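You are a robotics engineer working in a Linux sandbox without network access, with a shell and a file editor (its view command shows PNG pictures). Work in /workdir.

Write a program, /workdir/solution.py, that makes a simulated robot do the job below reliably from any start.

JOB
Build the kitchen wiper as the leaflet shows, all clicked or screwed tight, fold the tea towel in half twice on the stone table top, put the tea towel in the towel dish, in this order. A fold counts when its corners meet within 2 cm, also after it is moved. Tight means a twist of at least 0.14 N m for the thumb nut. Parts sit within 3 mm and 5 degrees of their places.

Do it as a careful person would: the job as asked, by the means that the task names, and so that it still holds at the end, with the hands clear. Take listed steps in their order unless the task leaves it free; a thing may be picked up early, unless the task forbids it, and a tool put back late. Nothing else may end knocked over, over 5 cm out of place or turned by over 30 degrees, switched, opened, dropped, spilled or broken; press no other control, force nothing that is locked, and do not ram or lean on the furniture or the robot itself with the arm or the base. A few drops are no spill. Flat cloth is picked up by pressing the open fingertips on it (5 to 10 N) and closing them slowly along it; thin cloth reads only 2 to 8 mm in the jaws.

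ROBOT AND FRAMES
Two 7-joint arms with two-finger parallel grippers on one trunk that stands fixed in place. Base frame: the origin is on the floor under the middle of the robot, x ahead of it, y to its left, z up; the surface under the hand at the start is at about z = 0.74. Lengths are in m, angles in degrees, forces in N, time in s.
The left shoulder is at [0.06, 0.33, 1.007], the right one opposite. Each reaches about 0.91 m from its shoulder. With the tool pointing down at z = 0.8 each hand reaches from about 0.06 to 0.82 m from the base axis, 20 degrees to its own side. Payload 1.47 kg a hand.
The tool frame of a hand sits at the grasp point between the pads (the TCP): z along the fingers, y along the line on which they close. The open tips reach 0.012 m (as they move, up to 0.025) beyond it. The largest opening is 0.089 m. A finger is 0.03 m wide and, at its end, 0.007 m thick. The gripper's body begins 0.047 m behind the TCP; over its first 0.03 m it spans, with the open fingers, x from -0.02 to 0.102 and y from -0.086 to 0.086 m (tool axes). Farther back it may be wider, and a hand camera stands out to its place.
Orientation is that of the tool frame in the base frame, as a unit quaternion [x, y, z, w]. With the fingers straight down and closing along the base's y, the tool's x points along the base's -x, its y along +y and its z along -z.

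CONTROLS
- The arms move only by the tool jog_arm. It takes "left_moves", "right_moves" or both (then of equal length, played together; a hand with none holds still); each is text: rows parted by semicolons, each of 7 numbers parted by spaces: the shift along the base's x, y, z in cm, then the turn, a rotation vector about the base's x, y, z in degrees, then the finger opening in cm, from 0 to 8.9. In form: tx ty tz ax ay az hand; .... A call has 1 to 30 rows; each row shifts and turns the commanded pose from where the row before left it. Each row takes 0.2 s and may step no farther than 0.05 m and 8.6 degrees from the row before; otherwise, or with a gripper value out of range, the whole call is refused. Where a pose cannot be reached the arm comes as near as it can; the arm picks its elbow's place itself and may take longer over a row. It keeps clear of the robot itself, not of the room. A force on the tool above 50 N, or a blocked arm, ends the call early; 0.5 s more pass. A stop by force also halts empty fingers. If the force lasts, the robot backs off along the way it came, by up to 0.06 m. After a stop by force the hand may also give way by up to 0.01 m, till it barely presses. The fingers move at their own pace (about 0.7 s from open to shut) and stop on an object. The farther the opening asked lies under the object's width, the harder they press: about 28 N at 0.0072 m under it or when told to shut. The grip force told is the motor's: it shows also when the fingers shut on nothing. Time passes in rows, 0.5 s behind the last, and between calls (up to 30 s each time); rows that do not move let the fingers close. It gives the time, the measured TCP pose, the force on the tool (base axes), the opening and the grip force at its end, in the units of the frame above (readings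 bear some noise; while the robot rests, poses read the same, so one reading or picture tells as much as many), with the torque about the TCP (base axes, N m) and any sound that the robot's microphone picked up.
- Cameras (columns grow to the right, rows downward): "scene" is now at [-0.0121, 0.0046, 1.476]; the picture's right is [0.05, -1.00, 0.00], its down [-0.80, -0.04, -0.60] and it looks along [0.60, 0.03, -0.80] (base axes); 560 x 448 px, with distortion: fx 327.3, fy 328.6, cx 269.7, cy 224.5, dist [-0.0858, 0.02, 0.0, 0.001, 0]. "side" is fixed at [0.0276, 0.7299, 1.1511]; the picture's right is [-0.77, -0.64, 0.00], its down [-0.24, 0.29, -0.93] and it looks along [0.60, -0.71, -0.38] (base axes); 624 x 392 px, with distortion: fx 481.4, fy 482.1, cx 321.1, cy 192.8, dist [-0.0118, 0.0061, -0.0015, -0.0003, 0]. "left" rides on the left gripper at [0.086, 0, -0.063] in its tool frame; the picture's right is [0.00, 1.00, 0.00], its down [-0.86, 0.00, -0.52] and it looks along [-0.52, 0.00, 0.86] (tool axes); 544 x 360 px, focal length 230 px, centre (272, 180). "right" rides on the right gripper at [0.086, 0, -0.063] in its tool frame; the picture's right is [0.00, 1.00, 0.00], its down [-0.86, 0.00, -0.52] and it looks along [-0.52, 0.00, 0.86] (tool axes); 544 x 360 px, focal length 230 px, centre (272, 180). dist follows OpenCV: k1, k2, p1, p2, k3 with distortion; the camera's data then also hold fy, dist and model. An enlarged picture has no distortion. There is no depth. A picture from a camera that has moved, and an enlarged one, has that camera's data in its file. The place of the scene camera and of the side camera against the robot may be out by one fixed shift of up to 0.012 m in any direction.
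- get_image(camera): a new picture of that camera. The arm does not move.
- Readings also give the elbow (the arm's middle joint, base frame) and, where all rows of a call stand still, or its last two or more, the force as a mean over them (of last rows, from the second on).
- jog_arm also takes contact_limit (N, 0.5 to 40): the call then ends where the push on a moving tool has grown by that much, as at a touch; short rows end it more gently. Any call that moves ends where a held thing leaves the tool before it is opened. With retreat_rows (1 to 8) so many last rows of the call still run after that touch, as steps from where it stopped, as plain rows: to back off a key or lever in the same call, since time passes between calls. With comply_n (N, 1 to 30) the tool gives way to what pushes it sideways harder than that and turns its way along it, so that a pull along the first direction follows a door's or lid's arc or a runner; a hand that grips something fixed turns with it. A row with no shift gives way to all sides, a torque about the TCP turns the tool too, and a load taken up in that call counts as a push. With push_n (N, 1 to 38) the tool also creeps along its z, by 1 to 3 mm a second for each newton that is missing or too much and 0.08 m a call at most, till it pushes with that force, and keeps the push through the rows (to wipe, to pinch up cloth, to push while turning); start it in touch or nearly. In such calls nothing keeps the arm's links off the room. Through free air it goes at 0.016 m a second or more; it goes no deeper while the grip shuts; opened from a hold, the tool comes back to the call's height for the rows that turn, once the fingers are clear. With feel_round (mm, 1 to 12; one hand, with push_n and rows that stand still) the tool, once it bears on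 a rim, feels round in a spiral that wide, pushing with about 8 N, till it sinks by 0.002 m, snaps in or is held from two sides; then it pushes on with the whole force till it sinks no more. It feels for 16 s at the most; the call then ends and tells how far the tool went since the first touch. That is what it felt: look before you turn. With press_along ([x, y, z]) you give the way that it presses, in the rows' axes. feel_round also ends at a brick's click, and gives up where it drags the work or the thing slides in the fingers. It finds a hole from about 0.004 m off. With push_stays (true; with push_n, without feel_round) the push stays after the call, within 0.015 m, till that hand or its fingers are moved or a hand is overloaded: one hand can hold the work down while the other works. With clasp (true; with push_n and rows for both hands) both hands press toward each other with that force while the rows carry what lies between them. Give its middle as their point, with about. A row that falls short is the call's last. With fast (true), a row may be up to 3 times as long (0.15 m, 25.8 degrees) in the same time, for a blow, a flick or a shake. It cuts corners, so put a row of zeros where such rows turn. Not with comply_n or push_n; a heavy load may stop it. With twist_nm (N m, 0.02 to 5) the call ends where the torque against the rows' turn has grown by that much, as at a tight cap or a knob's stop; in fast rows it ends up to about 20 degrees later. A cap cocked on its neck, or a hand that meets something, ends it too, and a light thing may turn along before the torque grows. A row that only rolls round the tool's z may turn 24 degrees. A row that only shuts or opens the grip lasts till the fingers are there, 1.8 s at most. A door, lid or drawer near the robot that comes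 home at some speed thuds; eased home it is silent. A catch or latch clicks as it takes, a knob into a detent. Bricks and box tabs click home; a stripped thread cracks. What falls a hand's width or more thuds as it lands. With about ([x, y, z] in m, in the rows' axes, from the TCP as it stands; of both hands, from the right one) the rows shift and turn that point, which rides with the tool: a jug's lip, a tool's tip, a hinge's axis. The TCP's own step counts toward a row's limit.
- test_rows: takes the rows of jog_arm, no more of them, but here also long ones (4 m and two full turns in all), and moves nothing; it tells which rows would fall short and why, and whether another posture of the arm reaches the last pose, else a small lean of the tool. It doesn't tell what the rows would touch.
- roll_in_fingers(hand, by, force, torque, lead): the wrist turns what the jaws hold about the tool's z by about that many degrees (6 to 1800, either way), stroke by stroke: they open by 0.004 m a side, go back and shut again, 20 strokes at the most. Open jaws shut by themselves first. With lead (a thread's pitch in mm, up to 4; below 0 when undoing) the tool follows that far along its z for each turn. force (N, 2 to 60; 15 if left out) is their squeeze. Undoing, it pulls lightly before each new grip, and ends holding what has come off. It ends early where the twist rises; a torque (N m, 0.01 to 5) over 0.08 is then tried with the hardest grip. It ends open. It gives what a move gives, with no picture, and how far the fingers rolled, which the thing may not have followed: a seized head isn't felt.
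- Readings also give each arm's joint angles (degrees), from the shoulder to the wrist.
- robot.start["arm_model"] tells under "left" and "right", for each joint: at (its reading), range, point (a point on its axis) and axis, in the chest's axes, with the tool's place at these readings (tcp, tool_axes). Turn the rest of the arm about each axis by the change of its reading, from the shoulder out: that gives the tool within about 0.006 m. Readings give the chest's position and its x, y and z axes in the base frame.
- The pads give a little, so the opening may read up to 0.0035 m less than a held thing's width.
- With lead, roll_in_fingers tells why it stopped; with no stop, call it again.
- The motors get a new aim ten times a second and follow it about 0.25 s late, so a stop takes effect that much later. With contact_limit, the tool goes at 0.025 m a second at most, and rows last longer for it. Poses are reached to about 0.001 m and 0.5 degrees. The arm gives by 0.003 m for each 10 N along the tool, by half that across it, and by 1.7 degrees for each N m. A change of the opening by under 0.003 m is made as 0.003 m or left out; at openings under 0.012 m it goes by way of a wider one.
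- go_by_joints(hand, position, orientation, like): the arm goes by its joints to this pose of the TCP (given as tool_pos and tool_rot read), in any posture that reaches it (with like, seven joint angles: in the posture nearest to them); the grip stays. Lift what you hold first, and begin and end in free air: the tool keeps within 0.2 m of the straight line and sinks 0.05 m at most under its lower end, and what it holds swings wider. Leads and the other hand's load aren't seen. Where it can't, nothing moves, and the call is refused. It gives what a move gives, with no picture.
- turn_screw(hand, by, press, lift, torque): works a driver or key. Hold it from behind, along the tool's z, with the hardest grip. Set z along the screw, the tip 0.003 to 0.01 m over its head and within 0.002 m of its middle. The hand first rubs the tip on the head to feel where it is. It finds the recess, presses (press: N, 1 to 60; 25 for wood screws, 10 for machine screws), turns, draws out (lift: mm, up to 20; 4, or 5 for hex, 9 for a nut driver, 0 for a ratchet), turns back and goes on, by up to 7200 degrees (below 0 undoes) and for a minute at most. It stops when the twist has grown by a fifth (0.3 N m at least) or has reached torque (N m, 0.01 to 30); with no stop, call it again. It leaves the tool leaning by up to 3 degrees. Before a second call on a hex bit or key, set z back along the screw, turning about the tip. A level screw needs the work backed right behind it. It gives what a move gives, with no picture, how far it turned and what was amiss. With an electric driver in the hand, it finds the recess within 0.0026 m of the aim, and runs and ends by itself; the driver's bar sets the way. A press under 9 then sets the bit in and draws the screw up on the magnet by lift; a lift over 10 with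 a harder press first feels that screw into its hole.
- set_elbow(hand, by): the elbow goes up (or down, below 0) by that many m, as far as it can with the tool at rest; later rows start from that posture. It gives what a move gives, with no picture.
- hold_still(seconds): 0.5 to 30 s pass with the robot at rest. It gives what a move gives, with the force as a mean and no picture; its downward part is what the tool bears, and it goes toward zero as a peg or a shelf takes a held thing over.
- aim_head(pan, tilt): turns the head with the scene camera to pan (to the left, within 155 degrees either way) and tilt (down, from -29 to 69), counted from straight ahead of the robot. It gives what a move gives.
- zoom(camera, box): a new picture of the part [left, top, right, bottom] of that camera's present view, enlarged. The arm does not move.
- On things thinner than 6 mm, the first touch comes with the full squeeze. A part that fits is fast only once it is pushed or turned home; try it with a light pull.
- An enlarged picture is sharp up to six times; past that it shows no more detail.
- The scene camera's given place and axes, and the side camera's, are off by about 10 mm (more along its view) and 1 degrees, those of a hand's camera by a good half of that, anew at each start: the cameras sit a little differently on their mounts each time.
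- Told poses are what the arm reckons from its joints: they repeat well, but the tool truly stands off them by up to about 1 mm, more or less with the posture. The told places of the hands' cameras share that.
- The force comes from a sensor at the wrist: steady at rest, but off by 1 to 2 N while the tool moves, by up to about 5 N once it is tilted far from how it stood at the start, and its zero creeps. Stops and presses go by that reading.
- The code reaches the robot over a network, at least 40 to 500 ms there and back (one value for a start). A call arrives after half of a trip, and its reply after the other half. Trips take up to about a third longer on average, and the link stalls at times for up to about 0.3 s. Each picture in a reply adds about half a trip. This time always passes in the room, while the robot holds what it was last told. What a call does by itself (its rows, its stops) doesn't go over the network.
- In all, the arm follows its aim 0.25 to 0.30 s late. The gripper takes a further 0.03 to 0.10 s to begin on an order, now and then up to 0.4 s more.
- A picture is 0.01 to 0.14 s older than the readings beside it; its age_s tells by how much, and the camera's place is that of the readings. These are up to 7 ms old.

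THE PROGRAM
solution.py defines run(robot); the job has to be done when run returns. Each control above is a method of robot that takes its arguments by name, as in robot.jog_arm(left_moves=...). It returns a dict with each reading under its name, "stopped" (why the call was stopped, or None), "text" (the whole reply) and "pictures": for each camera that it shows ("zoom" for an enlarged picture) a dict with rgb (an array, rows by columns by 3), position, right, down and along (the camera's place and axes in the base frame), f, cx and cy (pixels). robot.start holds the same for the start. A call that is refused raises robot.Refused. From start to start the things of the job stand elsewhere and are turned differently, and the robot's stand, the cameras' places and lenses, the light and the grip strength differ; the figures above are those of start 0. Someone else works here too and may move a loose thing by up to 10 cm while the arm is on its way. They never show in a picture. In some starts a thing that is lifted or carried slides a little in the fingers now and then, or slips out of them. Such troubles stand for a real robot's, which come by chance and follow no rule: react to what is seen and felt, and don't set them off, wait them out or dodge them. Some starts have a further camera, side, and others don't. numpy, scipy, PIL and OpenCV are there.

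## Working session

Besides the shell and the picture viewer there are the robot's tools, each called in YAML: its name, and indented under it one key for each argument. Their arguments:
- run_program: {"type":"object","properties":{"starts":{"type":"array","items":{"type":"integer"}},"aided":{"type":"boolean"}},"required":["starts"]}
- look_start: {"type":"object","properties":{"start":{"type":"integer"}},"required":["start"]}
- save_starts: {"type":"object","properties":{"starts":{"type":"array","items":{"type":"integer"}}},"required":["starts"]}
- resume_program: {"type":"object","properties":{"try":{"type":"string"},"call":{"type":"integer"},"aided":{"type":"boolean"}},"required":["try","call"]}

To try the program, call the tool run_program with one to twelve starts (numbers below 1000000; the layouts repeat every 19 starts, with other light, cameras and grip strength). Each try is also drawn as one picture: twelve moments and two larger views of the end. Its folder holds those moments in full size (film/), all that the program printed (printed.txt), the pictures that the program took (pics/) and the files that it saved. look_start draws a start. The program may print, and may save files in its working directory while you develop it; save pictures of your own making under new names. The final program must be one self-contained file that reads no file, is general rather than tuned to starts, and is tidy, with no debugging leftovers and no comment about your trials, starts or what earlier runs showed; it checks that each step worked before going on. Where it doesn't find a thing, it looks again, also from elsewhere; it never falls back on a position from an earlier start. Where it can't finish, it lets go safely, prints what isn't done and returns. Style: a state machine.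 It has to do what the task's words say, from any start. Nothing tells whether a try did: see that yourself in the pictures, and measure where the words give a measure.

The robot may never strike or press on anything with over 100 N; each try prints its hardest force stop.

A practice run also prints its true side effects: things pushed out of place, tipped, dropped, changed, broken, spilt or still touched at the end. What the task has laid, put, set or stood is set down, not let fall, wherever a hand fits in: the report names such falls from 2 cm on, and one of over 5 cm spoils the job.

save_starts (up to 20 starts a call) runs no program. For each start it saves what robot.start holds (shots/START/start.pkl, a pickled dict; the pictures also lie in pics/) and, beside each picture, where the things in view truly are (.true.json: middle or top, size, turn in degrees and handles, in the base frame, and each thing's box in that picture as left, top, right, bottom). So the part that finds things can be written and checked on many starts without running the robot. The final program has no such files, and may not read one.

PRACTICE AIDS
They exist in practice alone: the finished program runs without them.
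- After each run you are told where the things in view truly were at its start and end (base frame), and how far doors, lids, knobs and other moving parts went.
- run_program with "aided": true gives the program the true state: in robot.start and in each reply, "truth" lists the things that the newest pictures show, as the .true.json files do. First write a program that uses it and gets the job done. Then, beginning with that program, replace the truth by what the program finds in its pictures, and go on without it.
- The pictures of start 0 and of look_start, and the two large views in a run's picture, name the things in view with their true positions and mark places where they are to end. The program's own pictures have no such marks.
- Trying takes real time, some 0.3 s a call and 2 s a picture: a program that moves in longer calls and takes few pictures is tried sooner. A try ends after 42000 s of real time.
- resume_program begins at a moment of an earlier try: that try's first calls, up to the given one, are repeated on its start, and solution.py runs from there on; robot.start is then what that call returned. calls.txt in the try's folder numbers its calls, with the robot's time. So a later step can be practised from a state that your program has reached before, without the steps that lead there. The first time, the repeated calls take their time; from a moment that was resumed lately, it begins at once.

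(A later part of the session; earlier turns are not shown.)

```bash
cd /workdir/dev; cat p71_towel.py
```

```text
# ---------------------------------------------------------------- handling cloth

NO_LEAN = np.zeros(3)
ARM_GAP, MAKE_ROOM, CLOTH_HOVER = 0.135, (0, 9, 18, 27), 0.055
PINCH_OPENING, PINCH_FORCE, PITCHES = 0.035, 8, (0, 7, -7, 14, -14)
LANDING, FLAP = 0.007, 0.03
HANG, HAUL_TILT, TUFT_HEIGHT = 0.23, 30, 0.014


def fingertips(opening):
    """The corners of the fingers' ends, in the tool frame."""
    half = opening / 2 / MM + 7
    return block((-15, 15), (-half, half), (tip_length(opening) / MM,))


def tip_of(tool, opening=0.0):
    """The middle of the fingertips, at the height of their lowest edge."""
    tips = tool.world(fingertips(opening))
    return at_height(tips.mean(axis=0), tips[:, 2].min())


def tip_frame(tip, yaw, lean=NO_LEAN, opening=0.0):
    tool = tool_frame(np.zeros(3), yaw, lean)
    return tool.shifted(tip - tip_of(tool, opening))


def reaching(arm, tip, yaw, lean, least=0):
    """The pose with shut fingertips at a point, leant outwards as far as the arm needs it; else None."""
    for extra in range(least, 50, 3):
        pose = tip_frame(tip, yaw, lean + lean_towards(arm.azimuth(tip), extra))
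        if can_take(arm, pose):
            return pose
        if arm.spare_reach(pose) == -1:
            break
    return None


def arms_gap(stage):
    """The distance between the two arms' middle lines when they have these poses."""
    balls = [arm.balls(pose) for arm, pose in stage.items()]
    return spatial.distance.cdist(*balls).min() if len(balls) == 2 else np.inf


@dataclass
class Pinch:
    """Where and how a hand gathers a ridge of cloth; the ridge runs along `yaw`."""

    arm: Arm
    tip: np.ndarray
    yaw: float
    pitch: float
    opening: float

    @property
    def pose(self):
        return tip_frame(self.tip, self.yaw, lean_towards(self.yaw, self.pitch), self.opening)

    @property
    def cost(self):
        return abs(self.pitch) / 10 + abs(self.arm.roll(self.pose) - 180) / 90


def near_first(pinches):
    return sorted(pinches, key=lambda pinch: pinch.tip[0])


@dataclass
class Hold:
    """One hand or two on an edge or a crease of the towel.

    A stage of its way is (x, y, z, line, span, tilt): the middle between the fingertips, the bearing
    from the first hand to the second, their distance, and the fingers' lean to the left of that line.
    """

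    pinches: list
    line: float
    span: float
    drop: float
    slack: float = 0.008

    @property
    def arms(self):
        return [pinch.arm for pinch in self.pinches]

    @property
    def start(self):
        tips = [pinch.tip for pinch in self.pinches]
        return np.array([*np.mean(tips, axis=0) + 0.03 * UP, self.line, min(distance(tips[0], tips[-1]), self.span), 0.0])

    def poses(self, stage):
        """The hands' poses at a stage, or None if they cannot take it. The nearer one leans out of the other arm's way."""
        line, span, tilt = stage[3:]
        splay = np.clip((0.16 - span) / 0.003, 0, 20) * (len(self.pinches) - 1)
        for room in MAKE_ROOM:
            poses = {}
            for pinch, side in zip(self.pinches, (-1, 1)):
                yaw = line + 180 * round((pinch.yaw - self.line) / 180)
                offset, lean = side * span / 2 * heading(line), lean_towards(line + 90, tilt) + lean_towards(line, -side * splay)
                poses[pinch.arm] = reaching(pinch.arm, stage[:3] + offset, yaw, lean, room * (offset[0] < 0))
            if not all(poses.values()):
                break
            if arms_gap(poses) > ARM_GAP:
                return poses
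        return None

    def way(self, *stages):
        """The poses at short steps through the stages."""
        yield self.poses(stages[0])
        for start, end in zip(stages, stages[1:]):
            count = math.ceil(max(np.linalg.norm((end - start)[:3]) / 0.06, *abs(end - start)[[3, 5]] / 15, 1))
            yield from map(self.poses, np.linspace(start, end, count + 1)[1:])


@dataclass
class Lay:
    """A way to lay hanging cloth down: the hands move along `course` and finish at `end`.

    With `outside`, the cloth is first let down beside the table, at that x, so that the table's edge
    strokes it flat. The pinches, which leave a flap beyond the fingers, are then unrolled at the end.
    """

    hold: Hold
    end: np.ndarray
    course: float
    line: float
    tilt: float = 0.0
    outside: float = None

    @property
    def unrolls(self):
        return self.outside is not None

    @property
    def unrolling(self):
        return (FLAP + 0.012) * heading(self.course)

    @property
    def hanging(self):
        """Where the hands are when the cloth hangs free."""
        hold, ahead = self.hold, heading(self.course)
        if self.unrolls:
            run = (self.end[..., :1] - self.outside + hold.span / 2 * abs(ahead[1])) / ahead[0]
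            return self.end - run * ahead + (hold.drop + 0.05) * UP
        return self.end - (hold.drop + 0.045) * ahead + (hold.drop + 0.015) * UP

    def stages(self, span):
        """From hanging free to landed; a last step back lays the flap beyond the fingers out ahead."""
        if self.unrolls:
            beyond = self.end + (FLAP - 0.02) * (heading(self.course) + 1.15 * UP)
            way = [self.hanging - 0.15 * UP, beyond, self.end - 0.003 * UP]
        else:
            way = [(self.hanging + self.end) / 2, self.end]
        stages = [np.array([*middle, self.line, span, 0.0]) for middle in (self.hanging, *way)]
        stages[-1][5] = self.tilt * np.sign(wrap(self.line - self.course))
        return stages

    def may_reach(self):
        """For each of many ends, whether the hands' distances from their shoulders leave a chance."""
        hold, chance = self.hold, True
        landing = (self.end + self.unrolling, 0.715) if self.unrolls else (self.end, 0.85)
        for (arm, side), (middles, farthest) in itertools.product(zip(hold.arms, (-1, 1)), (landing, (self.hanging, 0.88))):
            reach = np.hypot(*(middles + side * hold.span / 2 * heading(self.line) - arm.shoulder)[:, :2].T)
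            chance &= (NEAREST < reach) & (reach < farthest)
        return chance

    def lands_upright(self):
        poses = self.hold.poses(self.stages(self.hold.span)[-1])
        return all(pose.tilt < 0.5 and can_take(arm, pose.shifted(self.unrolling))
                   for arm, pose in poses.items())

    @property
    def lift(self):
        start = self.hold.start
        hanging = self.stages(start[4])[0]
        risen = start + 0.2 * (hanging - start)
        risen[2] = min(hanging[2], start[2] + 0.15)
        return [start, risen, hanging]

    def footprint(self, width):
        """Points on the place where the cloth will lie."""
        along, across = np.meshgrid(np.linspace(-self.hold.drop, 0.03 + 1.6 * FLAP * self.unrolls, 16),
                                    np.linspace(-width / 2, width / 2, 16))
        return Frame.level(self.end, self.course).world(np.c_[along.ravel(), across.ravel(), 0 * along.ravel()])


@dataclass
class Haul:
    """A way to lay hanging layers down so that they do not fan out.

    They are let down beside the table, at `outside` along x, and then drawn up over its edge
    along `course`, with the fingertips at `height`. The hand leans the way that it pulls.
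    """

    hold: Hold
    outside: float
    end: np.ndarray
    course: float
    line: float
    height: float

    @property
    def stages(self):
        """From hanging free to landed."""
        ahead, tilt = heading(self.course), HAUL_TILT * np.sign(wrap(self.line - self.course))
        beside = at_height(self.end - (self.end[0] - self.outside) / ahead[0] * ahead, TABLE_Z)
        arrived = at_height(self.end - 0.6 * (TABLE_Z + self.height - self.end[2]) * ahead, TABLE_Z + self.height)
        return [np.array([*tip, self.line, 0.0, tilt])
                for tip in (beside + HANG * UP, beside + self.height * UP, arrived, self.end)]

    @property
    def lift(self):
        start, risen = self.hold.start, self.hold.start
        risen[2] = TABLE_Z + HANG
        return [start, risen, self.stages[0]]

    @property
    def way(self):
        return self.hold.way(*self.lift, *self.stages[1:])

    @property
    def cost(self):
        """It is best to turn the hand little, and to keep the wrist far from the ends of its turn."""
        strain = max(abs(arm.roll(pose) - 180) for stage in self.way for arm, pose in stage.items())
        return strain + abs(self.line - self.hold.line) / 2


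class ClothHands:
    """Pinches, slides, hangs and lays down cloth."""

    def __init__(self, hands):
        self.hands, self.bench, self.body = hands, hands.bench, hands.body
        self.cloth = None
        self.obstacles = None
        self.holders = []
        self.false_alarm = False
        self.pitches = PITCHES

    def is_free(self, stage, opening=0.0):
        """Whether the hands keep clear of each other and of the things on the table."""
        return bool(stage) and arms_gap(stage) > ARM_GAP and all(
            hand_gaps(pose, opening, self.obstacles).min() > 0.008 for pose in stage.values())

    def is_passable(self, way):
        before = None
        for stage in way:
            if not self.is_free(stage) or (before and any(
                    abs(arm.roll(stage[arm]) - arm.roll(before[arm])) > 90 for arm in stage)):
                return False
            before = stage
        return True

    def can_come(self, arm, stage):
        """Whether a hand gets from its parking place to its pose, and back, while the other one has its own."""
        parking = PARKING[arm.side]
        route = [parking, *self.hands.waypoints(arm, parking, stage[arm].raised(CLOTH_HOVER), TRAVEL_Z), stage[arm]]
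        return all(arms_gap({**stage, arm: pose}) > ARM_GAP - 0.01
                   for start, end in zip(route, route[1:]) for pose in arm.poses_between(start, end, 0.04))

    def pinches(self, arm, tip, ridge, pitches=(), opening=PINCH_OPENING, z=CLOTH_Z):
        """The ways in which a hand can pinch at a place, with its camera to either side."""
        found = []
        for turn, sign in ((0, 1), (180, -1)):
            ways = (Pinch(arm, at_height(tip, z), ridge + turn, sign * pitch, opening) for pitch in pitches or self.pitches)
            found += itertools.islice((way for way in ways if can_take(arm, way.pose.raised(CLOTH_HOVER))
                                       and self.is_free({arm: way.pose}, opening)), 1)
        return sorted(found, key=lambda pinch: pinch.cost)

    def pairs(self, tips, ridges):
        """The ways in which the two hands can pinch at two places, best first."""
        pairs = [pair for arms in (self.body.arms, self.body.arms[::-1])
                 for pair in itertools.product(*map(self.pinches, arms, tips, ridges)) if self.aside(*near_first(pair))]
        return sorted(pairs, key=lambda pair: sum(pinch.cost - 10 * pinch.tip[1] * pinch.arm.shoulder[1] for pinch in pair))

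    def aside(self, pinch, other):
        """The pose in which a hand that has pinched leaves room for the other one, or None."""
        tilt = np.clip((0.24 - distance(pinch.tip, other.tip)) / 0.003, 0, 30)
        lean = lean_towards(pinch.yaw, pinch.pitch) + lean_towards(bearing(other.tip - pinch.tip), tilt)
        poses = (reaching(pinch.arm, pinch.tip + 0.008 * UP, pinch.yaw, lean, room) for room in MAKE_ROOM)
        stages = ({pinch.arm: pose, other.arm: other.pose} for pose in poses if pose)
        return next((stage[pinch.arm] for stage in stages if arms_gap(stage) > ARM_GAP and self.can_come(other.arm, stage)), None)

    def hover(self, arm, pose, opening, alone):
        """Bring a hand over the towel, and make sure that the towel still lies as it was seen."""
        self.hands.go(arm, pose.raised(CLOTH_HOVER), opening, alone)
        cloth, place = self.cloth, at_height(tip_of(pose, opening), CLOTH_Z)
        plan = Plan(self.hands.eyes[arm].look([place], 0.09), place - 0.08, place + 0.08, cloth.plan.z, 2 * MM,
                    self.bench.blinds)
        steep = plan.seen & (plan.slant < 1.2)
        points, green = plan.points(steep), plan.mask("green")[steep]
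        inside = cloth.plan.sample(ndimage.binary_erosion(cloth.green, iterations=4), points)
        outside = ~cloth.plan.sample(ndimage.binary_dilation(cloth.mask, iterations=6), points)
        mismatch = np.mean((inside & ~green) | (outside & green))
        log("  hover", round(mismatch, 3))
        if mismatch > 0.22 and not self.false_alarm:
            self.false_alarm = True
            raise Lost("the towel seems to have been moved")

    def touch_down(self, arm, pose, force, thickness=0.012):
        if arm.lower(pose.raised(-0.005), force) > thickness + 0.005:
            raise Lost("the fingers met something on their way to the towel")

    def pinch(self, pinch):
        """Pinch up the cloth. Fingers that slide over it try again wider and harder, and next time more upright."""
        arm = pinch.arm
        self.gather(pinch, PINCH_FORCE)
        if not arm.holds_something or arm.reading("finger_force") < 12:
            arm.stay(opening=arm.width + 0.012)
            arm.move(arm.aim.raised(0.015))
            self.gather(replace(pinch, opening=pinch.opening + 0.01), 10)
        self.pitches = PITCHES if arm.holds_something else PITCHES[:3]
        self.check_grip([arm], "did not pinch up the towel")

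    def gather(self, pinch, force):
        """Press both fingertips evenly on the cloth and shut them along it."""
        arm = pinch.arm
        arm.reach(pinch.pose.raised(0.015), opening=pinch.opening)
        arm.stay(2)
        idle_force, idle_torque = arm.force, arm.torque
        self.touch_down(arm, pinch.pose, 3)
        arm.push(force)
        for _ in range(4):
            tip, load = tip_of(arm.aim, pinch.opening), arm.force - idle_force
            torque = arm.torque - idle_torque - np.cross(tip - arm.aim.pos, load)
            uneven = torque @ heading(pinch.yaw) / max(load[2], 1) / (pinch.opening / 2 + 0.0035)
            log("  uneven", round(uneven, 2), (tip - pinch.tip) * 1000)
            if abs(uneven) < 0.45:
                break
            turn = turn_by(0.7 * np.clip(uneven, -1, 1) * heading(pinch.yaw))
            arm.move(Frame(tip + turn @ (arm.aim.pos - tip), turn @ arm.aim.axes), push_n=force)
            arm.stay(2, push_n=force)
        arm.shut_slowly(force)
        arm.back_off(0.006)

    def grip_ridge(self, pinch):
        """Put the open fingers round a standing ridge, just over the cloth, and shut them."""
        arm = pinch.arm
        arm.reach(pinch.pose.raised(0.025), opening=pinch.opening)
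        if arm.lower(pinch.pose, 5) > 0.005:
            raise Lost("the fingers met something on their way to the towel")
        arm.stay(opening=0.0)
        self.check_grip([arm], "missed the ridge of the towel")

    def scoop(self, pinch, outwards):
        """Hold folded cloth down with one finger, and fold its crease up against that finger with the other."""
        arm = pinch.arm
        tool = tool_frame(np.zeros(3), pinch.yaw, lean_towards(pinch.yaw, pinch.pitch) + lean_towards(outwards + 180, 4))
        side = -np.sign(tool.axes[:, 1] @ heading(outwards))
        openings = np.arange(pinch.opening, 0.0115, -0.004)
        poses = [tool.shifted(pinch.tip - tool.world([0, side * opening / 2, tip_length(opening)]))
                 for opening in [*openings, 0.006, 0.006]]
        self.hover(arm, poses[0], pinch.opening, alone=True)
        arm.reach(poses[0].raised(0.02))
        self.touch_down(arm, poses[0], 3)
        poses = [pose.raised(arm.pose.pos[2] - poses[0].pos[2]) for pose in poses[1:]]
        self.body.call("jog_arm", **{f"{arm.side}_moves": arm.rows(poses, [*openings, 0.0])})
        arm.aim, arm.opening = poses[-1], 0.0
        self.check_grip([arm], "did not scoop up the towel")

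    def take(self, hold):
        """Make the pinches of a hold, one hand after the other."""
        first, *others = near_first(hold.pinches)
        self.hover(first.arm, first.pose, first.opening, alone=True)
        self.pinch(first)
        for second in others:
            first.arm.move(self.aside(first, second), step=0.01)
            self.hands.go(second.arm, second.pose.raised(CLOTH_HOVER), second.opening, alone=False)
            self.pinch(second)

    def check_grip(self, arms, failure="lost the towel"):
        for arm in arms:
            if not arm.holds_something:
                raise Lost(f"the {arm.side} hand {failure}")
            if arm not in self.holders:
                self.holders.append(arm)

    def follow(self, hold, stages, step):
        way = [stage for stage in hold.way(*stages) if stage]
        stopped = self.body.move_together(way, step)["stopped"]
        self.check_grip(hold.arms)
        if stopped or any(np.linalg.norm(arm.pose.pos - goal.pos) > 0.012 for arm, goal in way[-1].items()):
            for arm in hold.arms:
                arm.aim = arm.pose
            raise Setback("the towel did not get where it was carried")

    def stretch(self, hold, stage):
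        """Draw the hands apart until the cloth between them is taut; returns their distance."""
        taut = stage.copy()
        taut[4] = hold.span + hold.slack
        self.body.play({arm: [arm.aim] * 2 for arm in hold.arms})
        self.body.move_together([hold.poses(taut) or hold.poses(stage)], 0.001, contact_limit=1.5)
        self.check_grip(hold.arms)
        span = distance(*(tip_of(arm.pose) for arm in hold.arms))
        log("  span", round(span, 4), round(hold.span, 4))
        return span

    def hang_and_lay(self, lay):
        hold = lay.hold
        self.follow(hold, lay.lift, 0.025)
        span = self.stretch(hold, lay.lift[-1]) if len(hold.pinches) == 2 else 0.0
        shot(self.body, "hang")
        self.follow(hold, lay.stages(span), 0.012)
        shot(self.body, "laid")

    def hang_and_haul(self, haul):
        hold, (arm,) = haul.hold, haul.hold.arms
        self.follow(hold, haul.lift, 0.02)
        arm.stay(5)
        gaps(self.body, "hang", haul)
        self.follow(hold, haul.stages[:2], 0.025)
        shot(self.body, "beside")
        self.follow(hold, haul.stages[1:3], 0.012)
        gaps(self.body, "hauled", haul)
        if arm.lower(hold.poses(haul.stages[3])[arm], 4, 0.012) > 0.008:
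            raise Lost("the fingers met something where the towel was to lie")
        gaps(self.body, "landed", haul)

    def unroll(self, lay):
        """Undo the pinches: press on the cloth, and open the fingers while they draw it on."""
        arms, self.holders = lay.hold.arms, []
        for arm in arms:
            arm.lower(arm.aim.raised(-0.008), 2)
        self.body.play({arm: [arm.aim] * 2 for arm in arms}, push_n=5)
        shares = np.linspace(0, 1, 9)[1:]
        openings = list(np.interp(shares, (0.125, 1), (0.013, PINCH_OPENING + 0.006)))
        moves = {f"{arm.side}_moves": arm.rows([arm.aim.shifted(share * lay.unrolling) for share in shares], openings)
                 for arm in arms}
        self.body.call("jog_arm", push_n=5, **moves)
        for arm in arms:
            arm.aim, arm.opening = arm.pose, openings[-1]
        shot(self.body, "unrolled")
        for arm in arms:
            arm.back_off(0.04)

    def release(self):
        """Open the fingers a little and draw them off the cloth along their length."""
        arms, self.holders = self.holders, []
        for arm in arms:
            arm.opening = arm.width + 0.012
        self.body.play({arm: [arm.aim] for arm in arms})
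        for back, up in ((0.035, 0.0), (0.0, 0.03)):
            self.body.move_together([{arm: arm.aim.shifted(up * UP - back * arm.aim.axes[:, 2]) for arm in arms}], 0.01)

    def put_down(self):
        """Lay whatever the hands still hold of the towel on the table, and let go of it."""
        arms = self.holders
        if not arms:
            return
        tip = np.mean([tip_of(arm.aim) for arm in arms], axis=0)
        if tip[2] > TABLE_Z + 0.03 or tip[0] < self.bench.front:
            over = np.array([self.bench.front + 0.1, np.clip(tip[1], -0.1, 0.1), max(tip[2], TABLE_Z + 0.07)])
            shifts = [at_height(tip, over[2]) - tip, over - tip]
            self.body.move_together([{arm: arm.aim.shifted(shift) for arm in arms} for shift in shifts], 0.02)
            shift = np.array([0.15, 0.0, TABLE_Z + TUFT_HEIGHT - over[2]])
            self.body.move_together([{arm: arm.aim.shifted(shift) for arm in arms}], 0.012, contact_limit=5)
        self.release()

    def presses(self, arm, start, end, turn=0.0):
        """The poses with which shut fingers can slide cloth from one place to another and turn it, with their costs."""
        found = []
        for roll, tilt in itertools.product((180, 120, 240), (0, 15, 30)):
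            yaw, lean = arm.azimuth(start) + roll, lean_towards(arm.azimuth(start), tilt)
            poses = [tip_frame(at_height(start, CLOTH_Z), yaw, lean), tip_frame(at_height(end, CLOTH_Z), yaw + turn, lean)]
            if all(can_take(arm, pose.raised(CLOTH_HOVER)) and self.is_free({arm: pose}) for pose in poses):
                found.append((tilt + abs(roll - 180) / 10, arm, *poses))
        return found if min(start[0], end[0]) > self.bench.front + 0.005 else []

    def slide(self, *strokes, thickness=0.012):
        """Slide places on the towel over the table, each from a start to an end; returns whether the hands can."""
        ways = [way for arms in (self.body.arms, self.body.arms[::-1])
                for way in itertools.product(*(self.presses(arm, *stroke) for arm, stroke in zip(arms, strokes)))]
        for way in sorted(ways, key=lambda way: sum(cost + 50 * distance(pose.pos, arm.shoulder) for cost, arm, pose, _ in way)):
            stage = {arm: start for _, arm, start, _ in way}
            if arms_gap(stage) > ARM_GAP + 0.02 and all(self.can_come(arm, stage) for arm in stage):
                break
        else:
            return False
        for index, (_, arm, start, _) in enumerate(way):
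            self.hover(arm, start, 0.0, alone=index == 0)
        for _, arm, start, _ in way:
            arm.reach(start.raised(thickness + 0.003))
            self.touch_down(arm, start, 2, thickness)
        self.body.play({arm: [arm.aim] * 2 for _, arm, _, _ in way}, push_n=4)
        self.body.move_together([{arm: end.shifted(arm.aim.pos - start.pos) for _, arm, start, end in way}],
                                0.004 if len(way) == 2 else 0.01, push_n=4)
        for _, arm, _, _ in way:
            arm.back_off(0.04)
        return True
```

```bash
cd /workdir/dev; cat p72_fold.py
```

```text
# ---------------------------------------------------------------- folding the tea towel

CORNER_INSET = 0.02
SHORT_INSET, LONG_INSET = 28, 18  # mm from a corner to a pinch, along the edge
RIDGE_OPENING, RIDGE_PITCH, RIDGE_HEIGHT = 0.05, 12, 0.007
SCOOP_OPENING, SCOOP_BITE, TAIL = 0.04, 0.028, 0.157
DISH_FLOOR, OVERHANG, CELL = 0.004, 0.085, 0.005
MAX_TOWS, MAX_STROKES = 6, 12
TRIED = np.array([0, 1, 3, 6, 10, 16, 25, 40, 60, 90])


def cells(points):
    """Where points lie in the map of the table."""
    return tuple(np.moveaxis(np.clip((points[..., :2] + (0, 1)) / CELL, 0, (259, 399)).astype(int), -1, 0))


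def lays_from(holds, sides=(-90,), **style):
    """Lays in all directions; `sides` are their courses, counted from the line between the hands."""
    return [Lay(hold, np.zeros(3), hold.line + turn + side, hold.line + turn, **style)
            for hold in holds for turn in np.arange(-180, 180, 15) - wrap(hold.line, 15) for side in sides]


class Folder:
    """Knows how the towel is spread, folded and put away."""

    def __init__(self, hands):
        self.hands, self.bench, self.body = hands, hands.bench, hands.body
        self.fingers = ClothHands(hands)
        self.arm = hands.body.right
        self.place = self.free = None
        self.folds, self.crease = 0, None
        self.tugs = self.tows = self.hauls = self.spreadings = 0
        self.strokes, self.is_tucked = [], False
        self.chance = np.random.default_rng(0)

    @property
    def cloth(self):
        return self.fingers.cloth

    def views_of(self, place):
        """Pictures of a place from two sides, each taken from as near as the right hand gets."""
        lookouts = []
        for offset in (-0.12, 0.06):
            over = at_height(place, 1.06) + offset * heading(90)
            beyond = max(0.0, distance(over, self.arm.shoulder) - 0.6)
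            azimuth = self.arm.azimuth(over)
            lean = lean_towards(azimuth, min(30.0, beyond / 0.006))
            lookouts.append(tool_frame(over - beyond * heading(azimuth), max(90.0, azimuth + 50), lean))
        return self.hands.tour(self.arm, lookouts)

    def cloth_in(self, views, place):
        """The towel as the views show it round a place, or None."""
        bench = self.bench
        low, high = np.maximum(place[:2] - 0.4, (bench.front - 0.1, -1)), place[:2] + 0.4
        plan = functools.reduce(Plan.take_in, [Plan(view, low, high, CLOTH_Z + 2 * MM * self.folds, MM, bench.blinds) for view in views])
        dark = plan.under(bench.dish.frame.world(1.3 * DISH_SOLID))
        dark[:max(0, round((bench.front - low[0]) / MM))] = True
        patches = blobs(towel_mask(plan, dark) & plan.seen, 0.005 / MM ** 2)
        return Cloth(plan, max(patches, key=np.sum)) if patches else None

    def look(self):
        """Find the towel where it was left, or else anywhere on the table."""
        bench = self.bench
        middle = bench.front + 0.2
        places = [bench.towel.mean(axis=0) if self.place is None else self.place,
                  *(np.array([middle, y, TABLE_Z]) for y in (0.0, -0.35, 0.2))]
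        for place in places:
            for _ in range(3):
                cloth = self.cloth_in(self.views_of(place), place)
                if cloth and distance(cloth.middle, place) < (0.12 if cloth.is_all_seen else 0.02):
                    self.fingers.false_alarm &= distance(cloth.middle, place) < 0.004
                    self.fingers.cloth, self.place = cloth, cloth.middle
                    self.map_table()
                    seen(self.body, cloth)
                    return
                if cloth is None:
                    break
                place = cloth.middle
        raise Lost("the tea towel was not found")

    def find_dish(self):
        self.bench.dish = find_dish(self.views_of(self.bench.dish.middle), self.bench)

    def map_table(self):
        """Note what the hands have to keep clear of, and where there is room for cloth."""
        leaflet, free = self.bench.leaflet, np.ones((260, 400), bool)
        self.fingers.obstacles = self.bench.obstacles(towel=False)
        free[cells(np.vstack([self.fingers.obstacles, leaflet.sheet(60, 45) + 0.05 * leaflet.foot.axes[:, 0]]))] = False
        self.free = ndimage.distance_transform_edt(free) > 0.03 / CELL

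    def has_room(self, points, overhang=np.inf):
        """For each row of points, whether cloth can lie on all of them."""
        x, y = points[..., 0], points[..., 1]
        return (self.free[cells(points)] & (x > self.bench.front - overhang) & (y < self.bench.left_end)).all(axis=-1)

    def best_lay(self, kinds, width, best_course=None):
        """The cheapest way to lay the towel on a free place; `kinds` are the lays to choose from, wherever they end."""
        ends = np.stack(np.meshgrid(self.bench.front + np.arange(0.03, 0.5, 0.015), np.arange(-0.3, 0.3, 0.03),
                                    TABLE_Z + LANDING), axis=-1).reshape(-1, 3)
        lays = []
        for kind in kinds:
            prints = kind.footprint(width) - kind.end + ends[:, None]
            costs = (self.middle_cost(prints) + abs(kind.line - kind.hold.line) / 180 + sum(pinch.cost for pinch in kind.hold.pinches) / 3
                     + (0 if best_course is None else abs(wrap(kind.course - best_course)) / 30))
            usable = np.flatnonzero(self.has_room(prints, OVERHANG * kind.unrolls) & replace(kind, end=ends).may_reach())
            lays += [(costs[index], replace(kind, end=ends[index])) for index in usable[np.argsort(costs[usable])][TRIED[TRIED < len(usable)]]]
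        for count, (_, lay) in enumerate(sorted(lays, key=lambda option: option[0])):
            stages = lay.stages(lay.hold.span)
            if (all(self.fingers.is_passable(lay.hold.way(*part)) for part in (stages[-1:], stages[:1], stages, lay.lift))
                    and (not lay.unrolls or lay.lands_upright())
                    and all(self.fingers.can_come(arm, lay.hold.poses(stages[-1])) for arm in lay.hold.arms)):
                log("  lay", lay.end, round(lay.course), round(lay.line - lay.hold.line), "tried", count)
                self.place = lay.footprint(width).mean(axis=0)
                self.tugs = self.tows = 0
                self.strokes, self.is_tucked = [], False
                return lay
        return None

    def middle_cost(self, prints):
        """How far each footprint is from where both hands reach it well."""
        middles = prints.mean(axis=1)
        farthest = np.maximum(prints[..., 0].max(axis=1) - 0.68, 0)
        nearest = np.maximum(max(0.33, self.bench.front + 0.03) - prints[..., 0].min(axis=1), 0)
        return np.hypot(middles[:, 0] - 0.52, middles[:, 1]) / 0.15 + farthest / 0.06 + nearest / 0.04

    def pinch_places(self, edge):
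        """For both ends of an edge: the nearest place on the outline with room to pinch, the pinch's tip and its ridge."""
        cloth, places = self.cloth, []
        for corner, way in zip(edge.ends, (1, -1)):
            for inset in range(SHORT_INSET if edge.is_short else LONG_INSET, 65, 5):
                index = (corner.index + way * inset) % len(cloth.outline)
                along = fitted_line(cloth.along(index, -12 * way, 25 * way))[1] * way
                frame = Frame.level(cloth.outline[index], bearing(along))
                if cloth.plan.sample(cloth.mask, frame.world(block((-11, 0, 11), (6, 30, FLAP / MM + 24), (0,)))).all():
                    break
            places.append((index, frame.world([0, FLAP, 0]), frame.yaw))
        return list(zip(*places))

    def spread(self, edge):
        """Hang the towel from the ends of an edge and draw it flat onto the table; returns whether the hands can."""
        places, tips, ridges = self.pinch_places(edge)
        slack = 0.003 + edge.is_whole * np.clip(edge.length - edge.seen_length, 0.0, 0.025)
        holds = [Hold(list(pair), bearing(tips[1] - tips[0]), self.cloth.length_between(*places), edge.depth - FLAP - PINCH_OPENING / 2, slack)
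                 for pair in self.fingers.pairs(tips, ridges)]
        kinds = lays_from(holds, outside=max(self.bench.front - 0.06, 0.195))
        lay = self.best_lay([kind for kind in kinds if abs(wrap(kind.course)) < 35], edge.seen_length, 0)
        if lay:
            self.spreadings += 1
            self.fingers.take(lay.hold)
            self.fingers.hang_and_lay(lay)
            self.fingers.unroll(lay)
        return bool(lay)

    def tug(self, edge):
        """Pull at one end of a whole edge that falls short, and at the other one the next time; returns whether it did."""
        if not edge.is_whole or edge.length - edge.seen_length < 0.012 or self.tugs >= 2 or self.cloth.lies_open > 0.8:
            return False
        self.tugs += 1
        corner = edge.ends[self.tugs % 2]
        start = corner.inside(0.022)
        end = start - 0.08 * (corner.backward if self.tugs % 2 else corner.onward)
        log("  tug", start, end)
        return self.has_room(self.cloth.outline + end - start) and self.fingers.slide((start, end), thickness=0.03)

    @property
    def overhangs(self):
        return self.cloth.outline[:, 0].min() < self.bench.front + 0.003

    def tow_strokes(self):
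        """Ways to draw the towel by a point near its border: start, end, and the turn by which it swings in behind."""
        cloth, strokes = self.cloth, []
        points = [*cloth.outline[::70], *(bend.pos for bend in cloth.bends)]
        for point, angle, length in itertools.product(points, range(-90, 91, 18), (0.06, 0.1, 0.15, 0.21, 0.28)):
            start = point + 0.035 * unit(cloth.middle - point)
            lever = distance(start, cloth.middle)
            fading = math.exp(-length * lever / (lever ** 2 + 0.15 * cloth.area))
            turn = angle - 2 * math.degrees(math.atan(fading * math.tan(math.radians(angle / 2))))
            strokes.append((start, start + length * heading(bearing(start - cloth.middle) + angle), turn))
        return strokes

    def tow_troubles(self, tows, overhang):
        """What each tow costs by itself. A tow is its start and its end, and the two places and the outline after it."""
        strokes, places, outlines = np.split(tows, (2, 4), axis=1)
        reaches = np.array([np.hypot(*(strokes - arm.shoulder).T[:2]) for arm in self.body.arms])
        possible = (abs(reaches - 0.5) < 0.27).all(axis=1).any(axis=0) & self.has_room(strokes, -0.005) & self.has_room(outlines)
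        nearest = np.minimum(outlines[..., 0].min(axis=1) + overhang, places[..., 0].min(axis=1))
        return (0.02 + 0.15 * np.linalg.norm(strokes[:, 1] - strokes[:, 0], axis=1)
                + 3 * np.maximum(self.bench.front + 0.025 - nearest, 0) + ~possible)

    def tow_strains(self, tows, to_spread):
        """How far each tow leaves the two places from where the hands pinch them with ease."""
        places = tows[:, 2:4]
        left, right = (np.maximum(abs(np.hypot(*(places - arm.shoulder).T[:2]) - 0.5) - 0.17, 0) for arm in self.body.arms)
        strains = right[0] + left[1] if to_spread else np.minimum(right[0] + left[1], left[0] + right[1])
        skews = abs(wrap(np.degrees(np.arctan2(*(places[:, 1] - places[:, 0]).T[:2])), 360 if to_spread else 180))
        return 2 * strains + 0.3 * abs(places[..., 1].mean(axis=1)) + np.maximum(skews - 30, 0) / 300

    def tow(self, places, to_spread=False):
        """Draw the towel to where the hands, side by side, can pinch two places on it; returns whether it did.

        To be spread it needs the first place on the right, and it may hang a little over the table's edge.
        Each stroke is judged together with the best one that could follow it.
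        """
        if self.tows >= MAX_TOWS:
            return False
        cloth, strokes = self.cloth, self.tow_strokes()
        outline = np.vstack([cloth.outline[::40], *(bend.pos for bend in cloth.bends)])
        hanging = outline[:, 0] < self.bench.front + 0.003
        outline[hanging, 0] -= min(OVERHANG, (TOWEL_WIDTH * TOWEL_LENGTH - cloth.area) / (0.04 * hanging.sum() + 0.01))
        overhang = OVERHANG * (to_spread and cloth.lies_open > 0.75)
        moves = [Frame.level(end, turn) @ Frame.level(-start) for start, end, turn in strokes]
        tows = np.array([[start, end, *move.world(np.vstack([places, outline]))] for (start, end, _), move in zip(strokes, moves)])
        troubles, rests = self.tow_troubles(tows, overhang), self.tow_strains(tows, to_spread)
        for index in np.flatnonzero(troubles < 0.5):
            later = moves[index].world(tows[::2])
            rests[index] = min(rests[index], 0.03 + np.min(self.tow_troubles(later, overhang) + self.tow_strains(later, to_spread)))
        for index in np.argsort(troubles + rests)[:400]:
            if self.fingers.slide(strokes[index], thickness=0.012 if cloth.lies_open > 0.8 else 0.04):
                log("  tow", *strokes[index], round(troubles[index], 3), round(rests[index], 3))
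                self.tows, self.place = self.tows + 1, moves[index].world(cloth.middle)
                return True
        return False

    def lift_out(self):
        """Lift the towel by any point well inside its outline, and lay it down anew on the free table."""
        cloth, fingers = self.cloth, self.fingers
        depths = ndimage.distance_transform_edt(cloth.mask)
        if self.lies_in_dish():
            fingers.obstacles = self.bench.obstacles(self.bench.dish, towel=False)
        for point in self.chance.permutation(cloth.plan.points(depths > min(45, 0.8 * depths.max())))[:12]:
            ridge = self.chance.uniform(0, 180)
            holds = [Hold([pinch], ridge, 0.0, 0.3) for arm in self.body.arms for pinch in fingers.pinches(arm, point, ridge)]
            lay = self.best_lay(lays_from(holds), 0.18)
            if lay:
                fingers.take(lay.hold)
                fingers.hang_and_lay(lay)
                return fingers.release()
        raise Setback("no hand can get at the tea towel")

    def open_up(self):
        """Do the most promising thing to get the crumpled towel open; the longer it takes, the more is left to chance."""
        merits = {edge: edge.merit * (1 + self.chance.random() * max(0, self.spreadings - 2) / 8) for edge in self.cloth.edges}
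        edges = sorted(merits, key=merits.get, reverse=True)
        log("  edges", [(round(float(edge.merit), 2), edge.is_short, round(float(edge.seen_length), 3)) for edge in edges])
        good = [edge for edge in edges if merits[edge] > 0.9 * merits[edges[0]]]
        if not (edges and (self.tug(edges[0]) or any(map(self.spread, good)) or self.tow(self.pinch_places(edges[0])[1], True)
                           or any(map(self.spread, edges[len(good):30])))):
            self.lift_out()

    def slack_lines(self, corners):
        """The edges and diagonals of the spread towel that fall short, worst first, and by how much."""
        lines = [(index, (index + 1) % 4, *((TOWEL_WIDTH, 0.003) if corner.way == 1 else (TOWEL_LENGTH, 0.005)))
                 for index, corner in enumerate(corners)]
        lines += [(index, index + 2, math.hypot(TOWEL_WIDTH, TOWEL_LENGTH), 0.009) for index in (0, 1)]
        slacks = [((first, second), length - distance(corners[first].pos, corners[second].pos), allowed)
                  for first, second, length, allowed in lines]
        log("  slack", [round(1000 * slack, 1) for _, slack, _ in slacks], [round(float(corner.merit), 2) for corner in corners])
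        lenience = 1 + min(len(self.strokes), 4) / 3
        return {ends: slack for ends, slack, allowed in sorted(slacks, key=lambda line: line[2] - line[1]) if slack > lenience * allowed}

    def tauten(self, corners, line, slacks):
        """Slide two corners apart until the cloth between them is taut; the one that lies farther in goes farther."""
        blames = np.array([0.004 + sum(slack for other, slack in slacks.items() if end in other and other != line) for end in line])
        strokes = []
        for (corner, other), share in zip(itertools.permutations([corners[end] for end in line]), blames / blames.sum()):
            start = corner.inside(CORNER_INSET)
            strokes.append((start, start + (share * slacks[line] + 0.003) * unit(corner.pos - other.pos)))
        return self.fingers.slide(*strokes)

    def smooth(self):
        """Tauten the slackest line of the spread towel; returns whether it has one that the hands get at."""
        corners = self.cloth.rectangle()
        slacks = self.slack_lines(corners)
        for line, slack in slacks.items():
            if self.tauten(corners, line, slacks):
                log("  tautened", line)
                self.strokes.append((line, slack))
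                return True
        return False

    def can_be_smoothed(self):
        """Whether strokes may get the towel flat. A line that stays short when it is pulled has a corner turned in."""
        if self.cloth.lies_open < (0.65 if self.strokes or self.overhangs else 0.8) or len(self.strokes) >= MAX_STROKES:
            return False
        corners = self.cloth.rectangle()
        slacks = self.slack_lines(corners)
        self.is_tucked |= any(slacks.get(line, 0.0) > max(before - 0.005, 0.012) for line, before in self.strokes[-1:])
        return not self.is_tucked and (self.overhangs or all(corner.merit for corner in corners))

    def lies_flat(self):
        corners = self.cloth.rectangle()
        return all(corner.merit for corner in corners) and max(self.slack_lines(corners).values(), default=0.0) < 0.01

    def crease_places(self, inset):
        """The places on the spread towel's long middle line at this distance from its short edges, and the line's bearings."""
        corners = self.cloth.rectangle()
        chords = [(first.pos, second.pos) for first, second in zip(corners, corners[1:] + corners[:1]) if first.way == 1]
        return ([(first + second) / 2 + inset * left_of(unit(second - first)) for first, second in chords],
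                [bearing(second - first) + 90 for first, second in chords])

    def fold_lengthwise(self):
        """Lift the towel by its long middle line and lay it down doubled; returns whether the hands can."""
        for inset in (0.024, 0.045):
            tips, ridges = self.crease_places(inset)
            holds = [Hold(list(pair), bearing(tips[1] - tips[0]), TOWEL_LENGTH - 2 * inset, (TOWEL_WIDTH - PINCH_OPENING) / 2)
                     for pair in self.fingers.pairs(tips, ridges)]
            lay = self.best_lay(lays_from(holds, (-90, 90), tilt=45), TOWEL_LENGTH, 180)
            if lay:
                self.fingers.take(lay.hold)
                self.fingers.hang_and_lay(lay)
                self.fingers.release()
                self.folds, self.crease = 1, lay.course
                return True
        return False

    def excess(self):
        """How much wider than a neatly folded towel the outline is; infinite if it has another shape."""
        box = self.cloth.box(self.crease)
        sides = np.linalg.norm(np.roll(box, -1, axis=0) - box, axis=1)
        log("  size", sides * 1000)
        widths, lengths = (sides[1::2], sides[::2]) if self.folds == 1 else (sides[::2], sides[1::2])
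        if np.all(abs(lengths - TOWEL_LENGTH / self.folds + 0.006) < 0.018 * self.folds) and widths.min() > 0.11:
            return widths.max() - TOWEL_WIDTH / 2
        return np.inf

    def lies_in_dish(self):
        places = self.bench.dish.frame.local(self.cloth.outline)[:, :2]
        return inside_convex(DISH_SOLID[hull_order(DISH_SOLID[:, :2]), :2], places, 0.0).all()

    def best_haul(self, grips, goals, height):
        """The best way to haul the towel to the first goal that allows it; a goal is an end and a course."""
        for end, course in goals:
            hauls = [Haul(Hold([pinch], pinch.yaw, 0.0, TAIL), self.bench.front - 0.04, end, course, line, height)
                     for pinch in grips for line in course + np.arange(-450, 631, 180) if abs(line - pinch.yaw) < 200]
            hauls = [haul for haul in hauls if self.fingers.is_passable(haul.way)]
            if hauls:
                haul = min(hauls, key=lambda haul: haul.cost)
                log("  haul", end, round(course), round(haul.hold.line), round(haul.line), round(haul.cost))
                return haul
        raise Setback("the hand cannot draw the towel over the table's edge")

    def haul_onto_table(self, grips):
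        obstacles = self.bench.obstacles(sheet=False, towel=False)
        ends = np.array([(self.bench.front + 0.21, y, TABLE_Z + TUFT_HEIGHT) for y in (-0.1, -0.05, -0.15, 0, -0.2, 0.05, 0.1)])
        taken = intrudes(obstacles, ends, 0, [block((-220, 40), (-95, 95), (0,))])
        return self.best_haul(grips, [(end, 0.0) for end in ends[~taken]], 0.035)

    def haul(self, haul):
        self.place = haul.end - 0.07 * heading(haul.course)
        self.fingers.hang_and_haul(haul)
        self.fingers.release()
        self.folds, self.crease = 2, haul.course

    def fold_crosswise(self):
        """Gather a ridge across the doubled towel, lift the towel by it and haul it onto the table."""
        fingers = self.fingers
        _, _, first, second = self.cloth.box(self.crease)
        middle, inwards = (first + second) / 2, left_of(unit(first - second))
        crease = self.cloth.border(middle - 0.06 * inwards, -inwards)
        pinches = {pinch.yaw: pinch for pinch in
                   fingers.pinches(self.arm, crease + 0.014 * inwards, bearing(inwards), (RIDGE_PITCH,), RIDGE_OPENING)}
        tip = at_height((crease + middle) / 2, TABLE_Z + RIDGE_HEIGHT)
        haul = self.haul_onto_table([replace(pinch, tip=tip, pitch=0.0) for pinch in pinches.values()])
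        pinch, (grip,) = pinches[haul.hold.line], haul.hold.pinches
        fingers.hover(self.arm, pinch.pose, pinch.opening, alone=True)
        fingers.gather(pinch, 10)
        if not self.arm.holds_something:
            raise Lost("the fingers did not gather the towel")
        self.arm.stay(opening=RIDGE_OPENING)
        self.arm.move(self.arm.aim.raised(0.03))
        fingers.grip_ridge(grip)
        if self.arm.width < 0.003:
            self.folds = 0
            raise Lost("the fingers caught only the upper layer of the towel")
        shot(self.body, "gripped")
        self.hauls = 0
        self.haul(haul)

    def scoop_and_haul(self, choose):
        """Scoop the twice folded towel up by its last crease; `choose` gives the haul for the possible grips."""
        box = self.cloth.box(self.crease + 180)
        first, second = (box[end] + (TOWEL_LENGTH / 2 - SCOOP_BITE) * unit(box[3 - end] - box[end]) for end in (0, 1))
        tip, ridge = (first + second) / 2, bearing(second - first)
        self.fingers.obstacles = self.bench.obstacles(self.bench.dish, towel=False)
        haul = choose(self.fingers.pinches(self.arm, tip, ridge, opening=SCOOP_OPENING, z=TABLE_Z + 0.006))
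        self.fingers.scoop(haul.hold.pinches[0], ridge + 90)
        self.haul(haul)

    def even_out(self):
        """Haul the twice folded towel onto the table once more, which lines its layers up."""
        self.hauls += 1
        self.scoop_and_haul(self.haul_onto_table)

    def stow(self):
        """Haul the twice folded towel from the table's edge over the rim into the dish."""
        dish = self.bench.dish.frame
        courses = np.clip(wrap(dish.yaw, 180) / 2, -15, 15) + np.array([0, 6, -6, 12, -12])
        goals = [(dish.pos + 0.07 * heading(course) + (TUFT_HEIGHT + DISH_FLOOR) * UP, course) for course in courses]
        self.scoop_and_haul(lambda grips: self.best_haul(grips, goals, 0.07))
```

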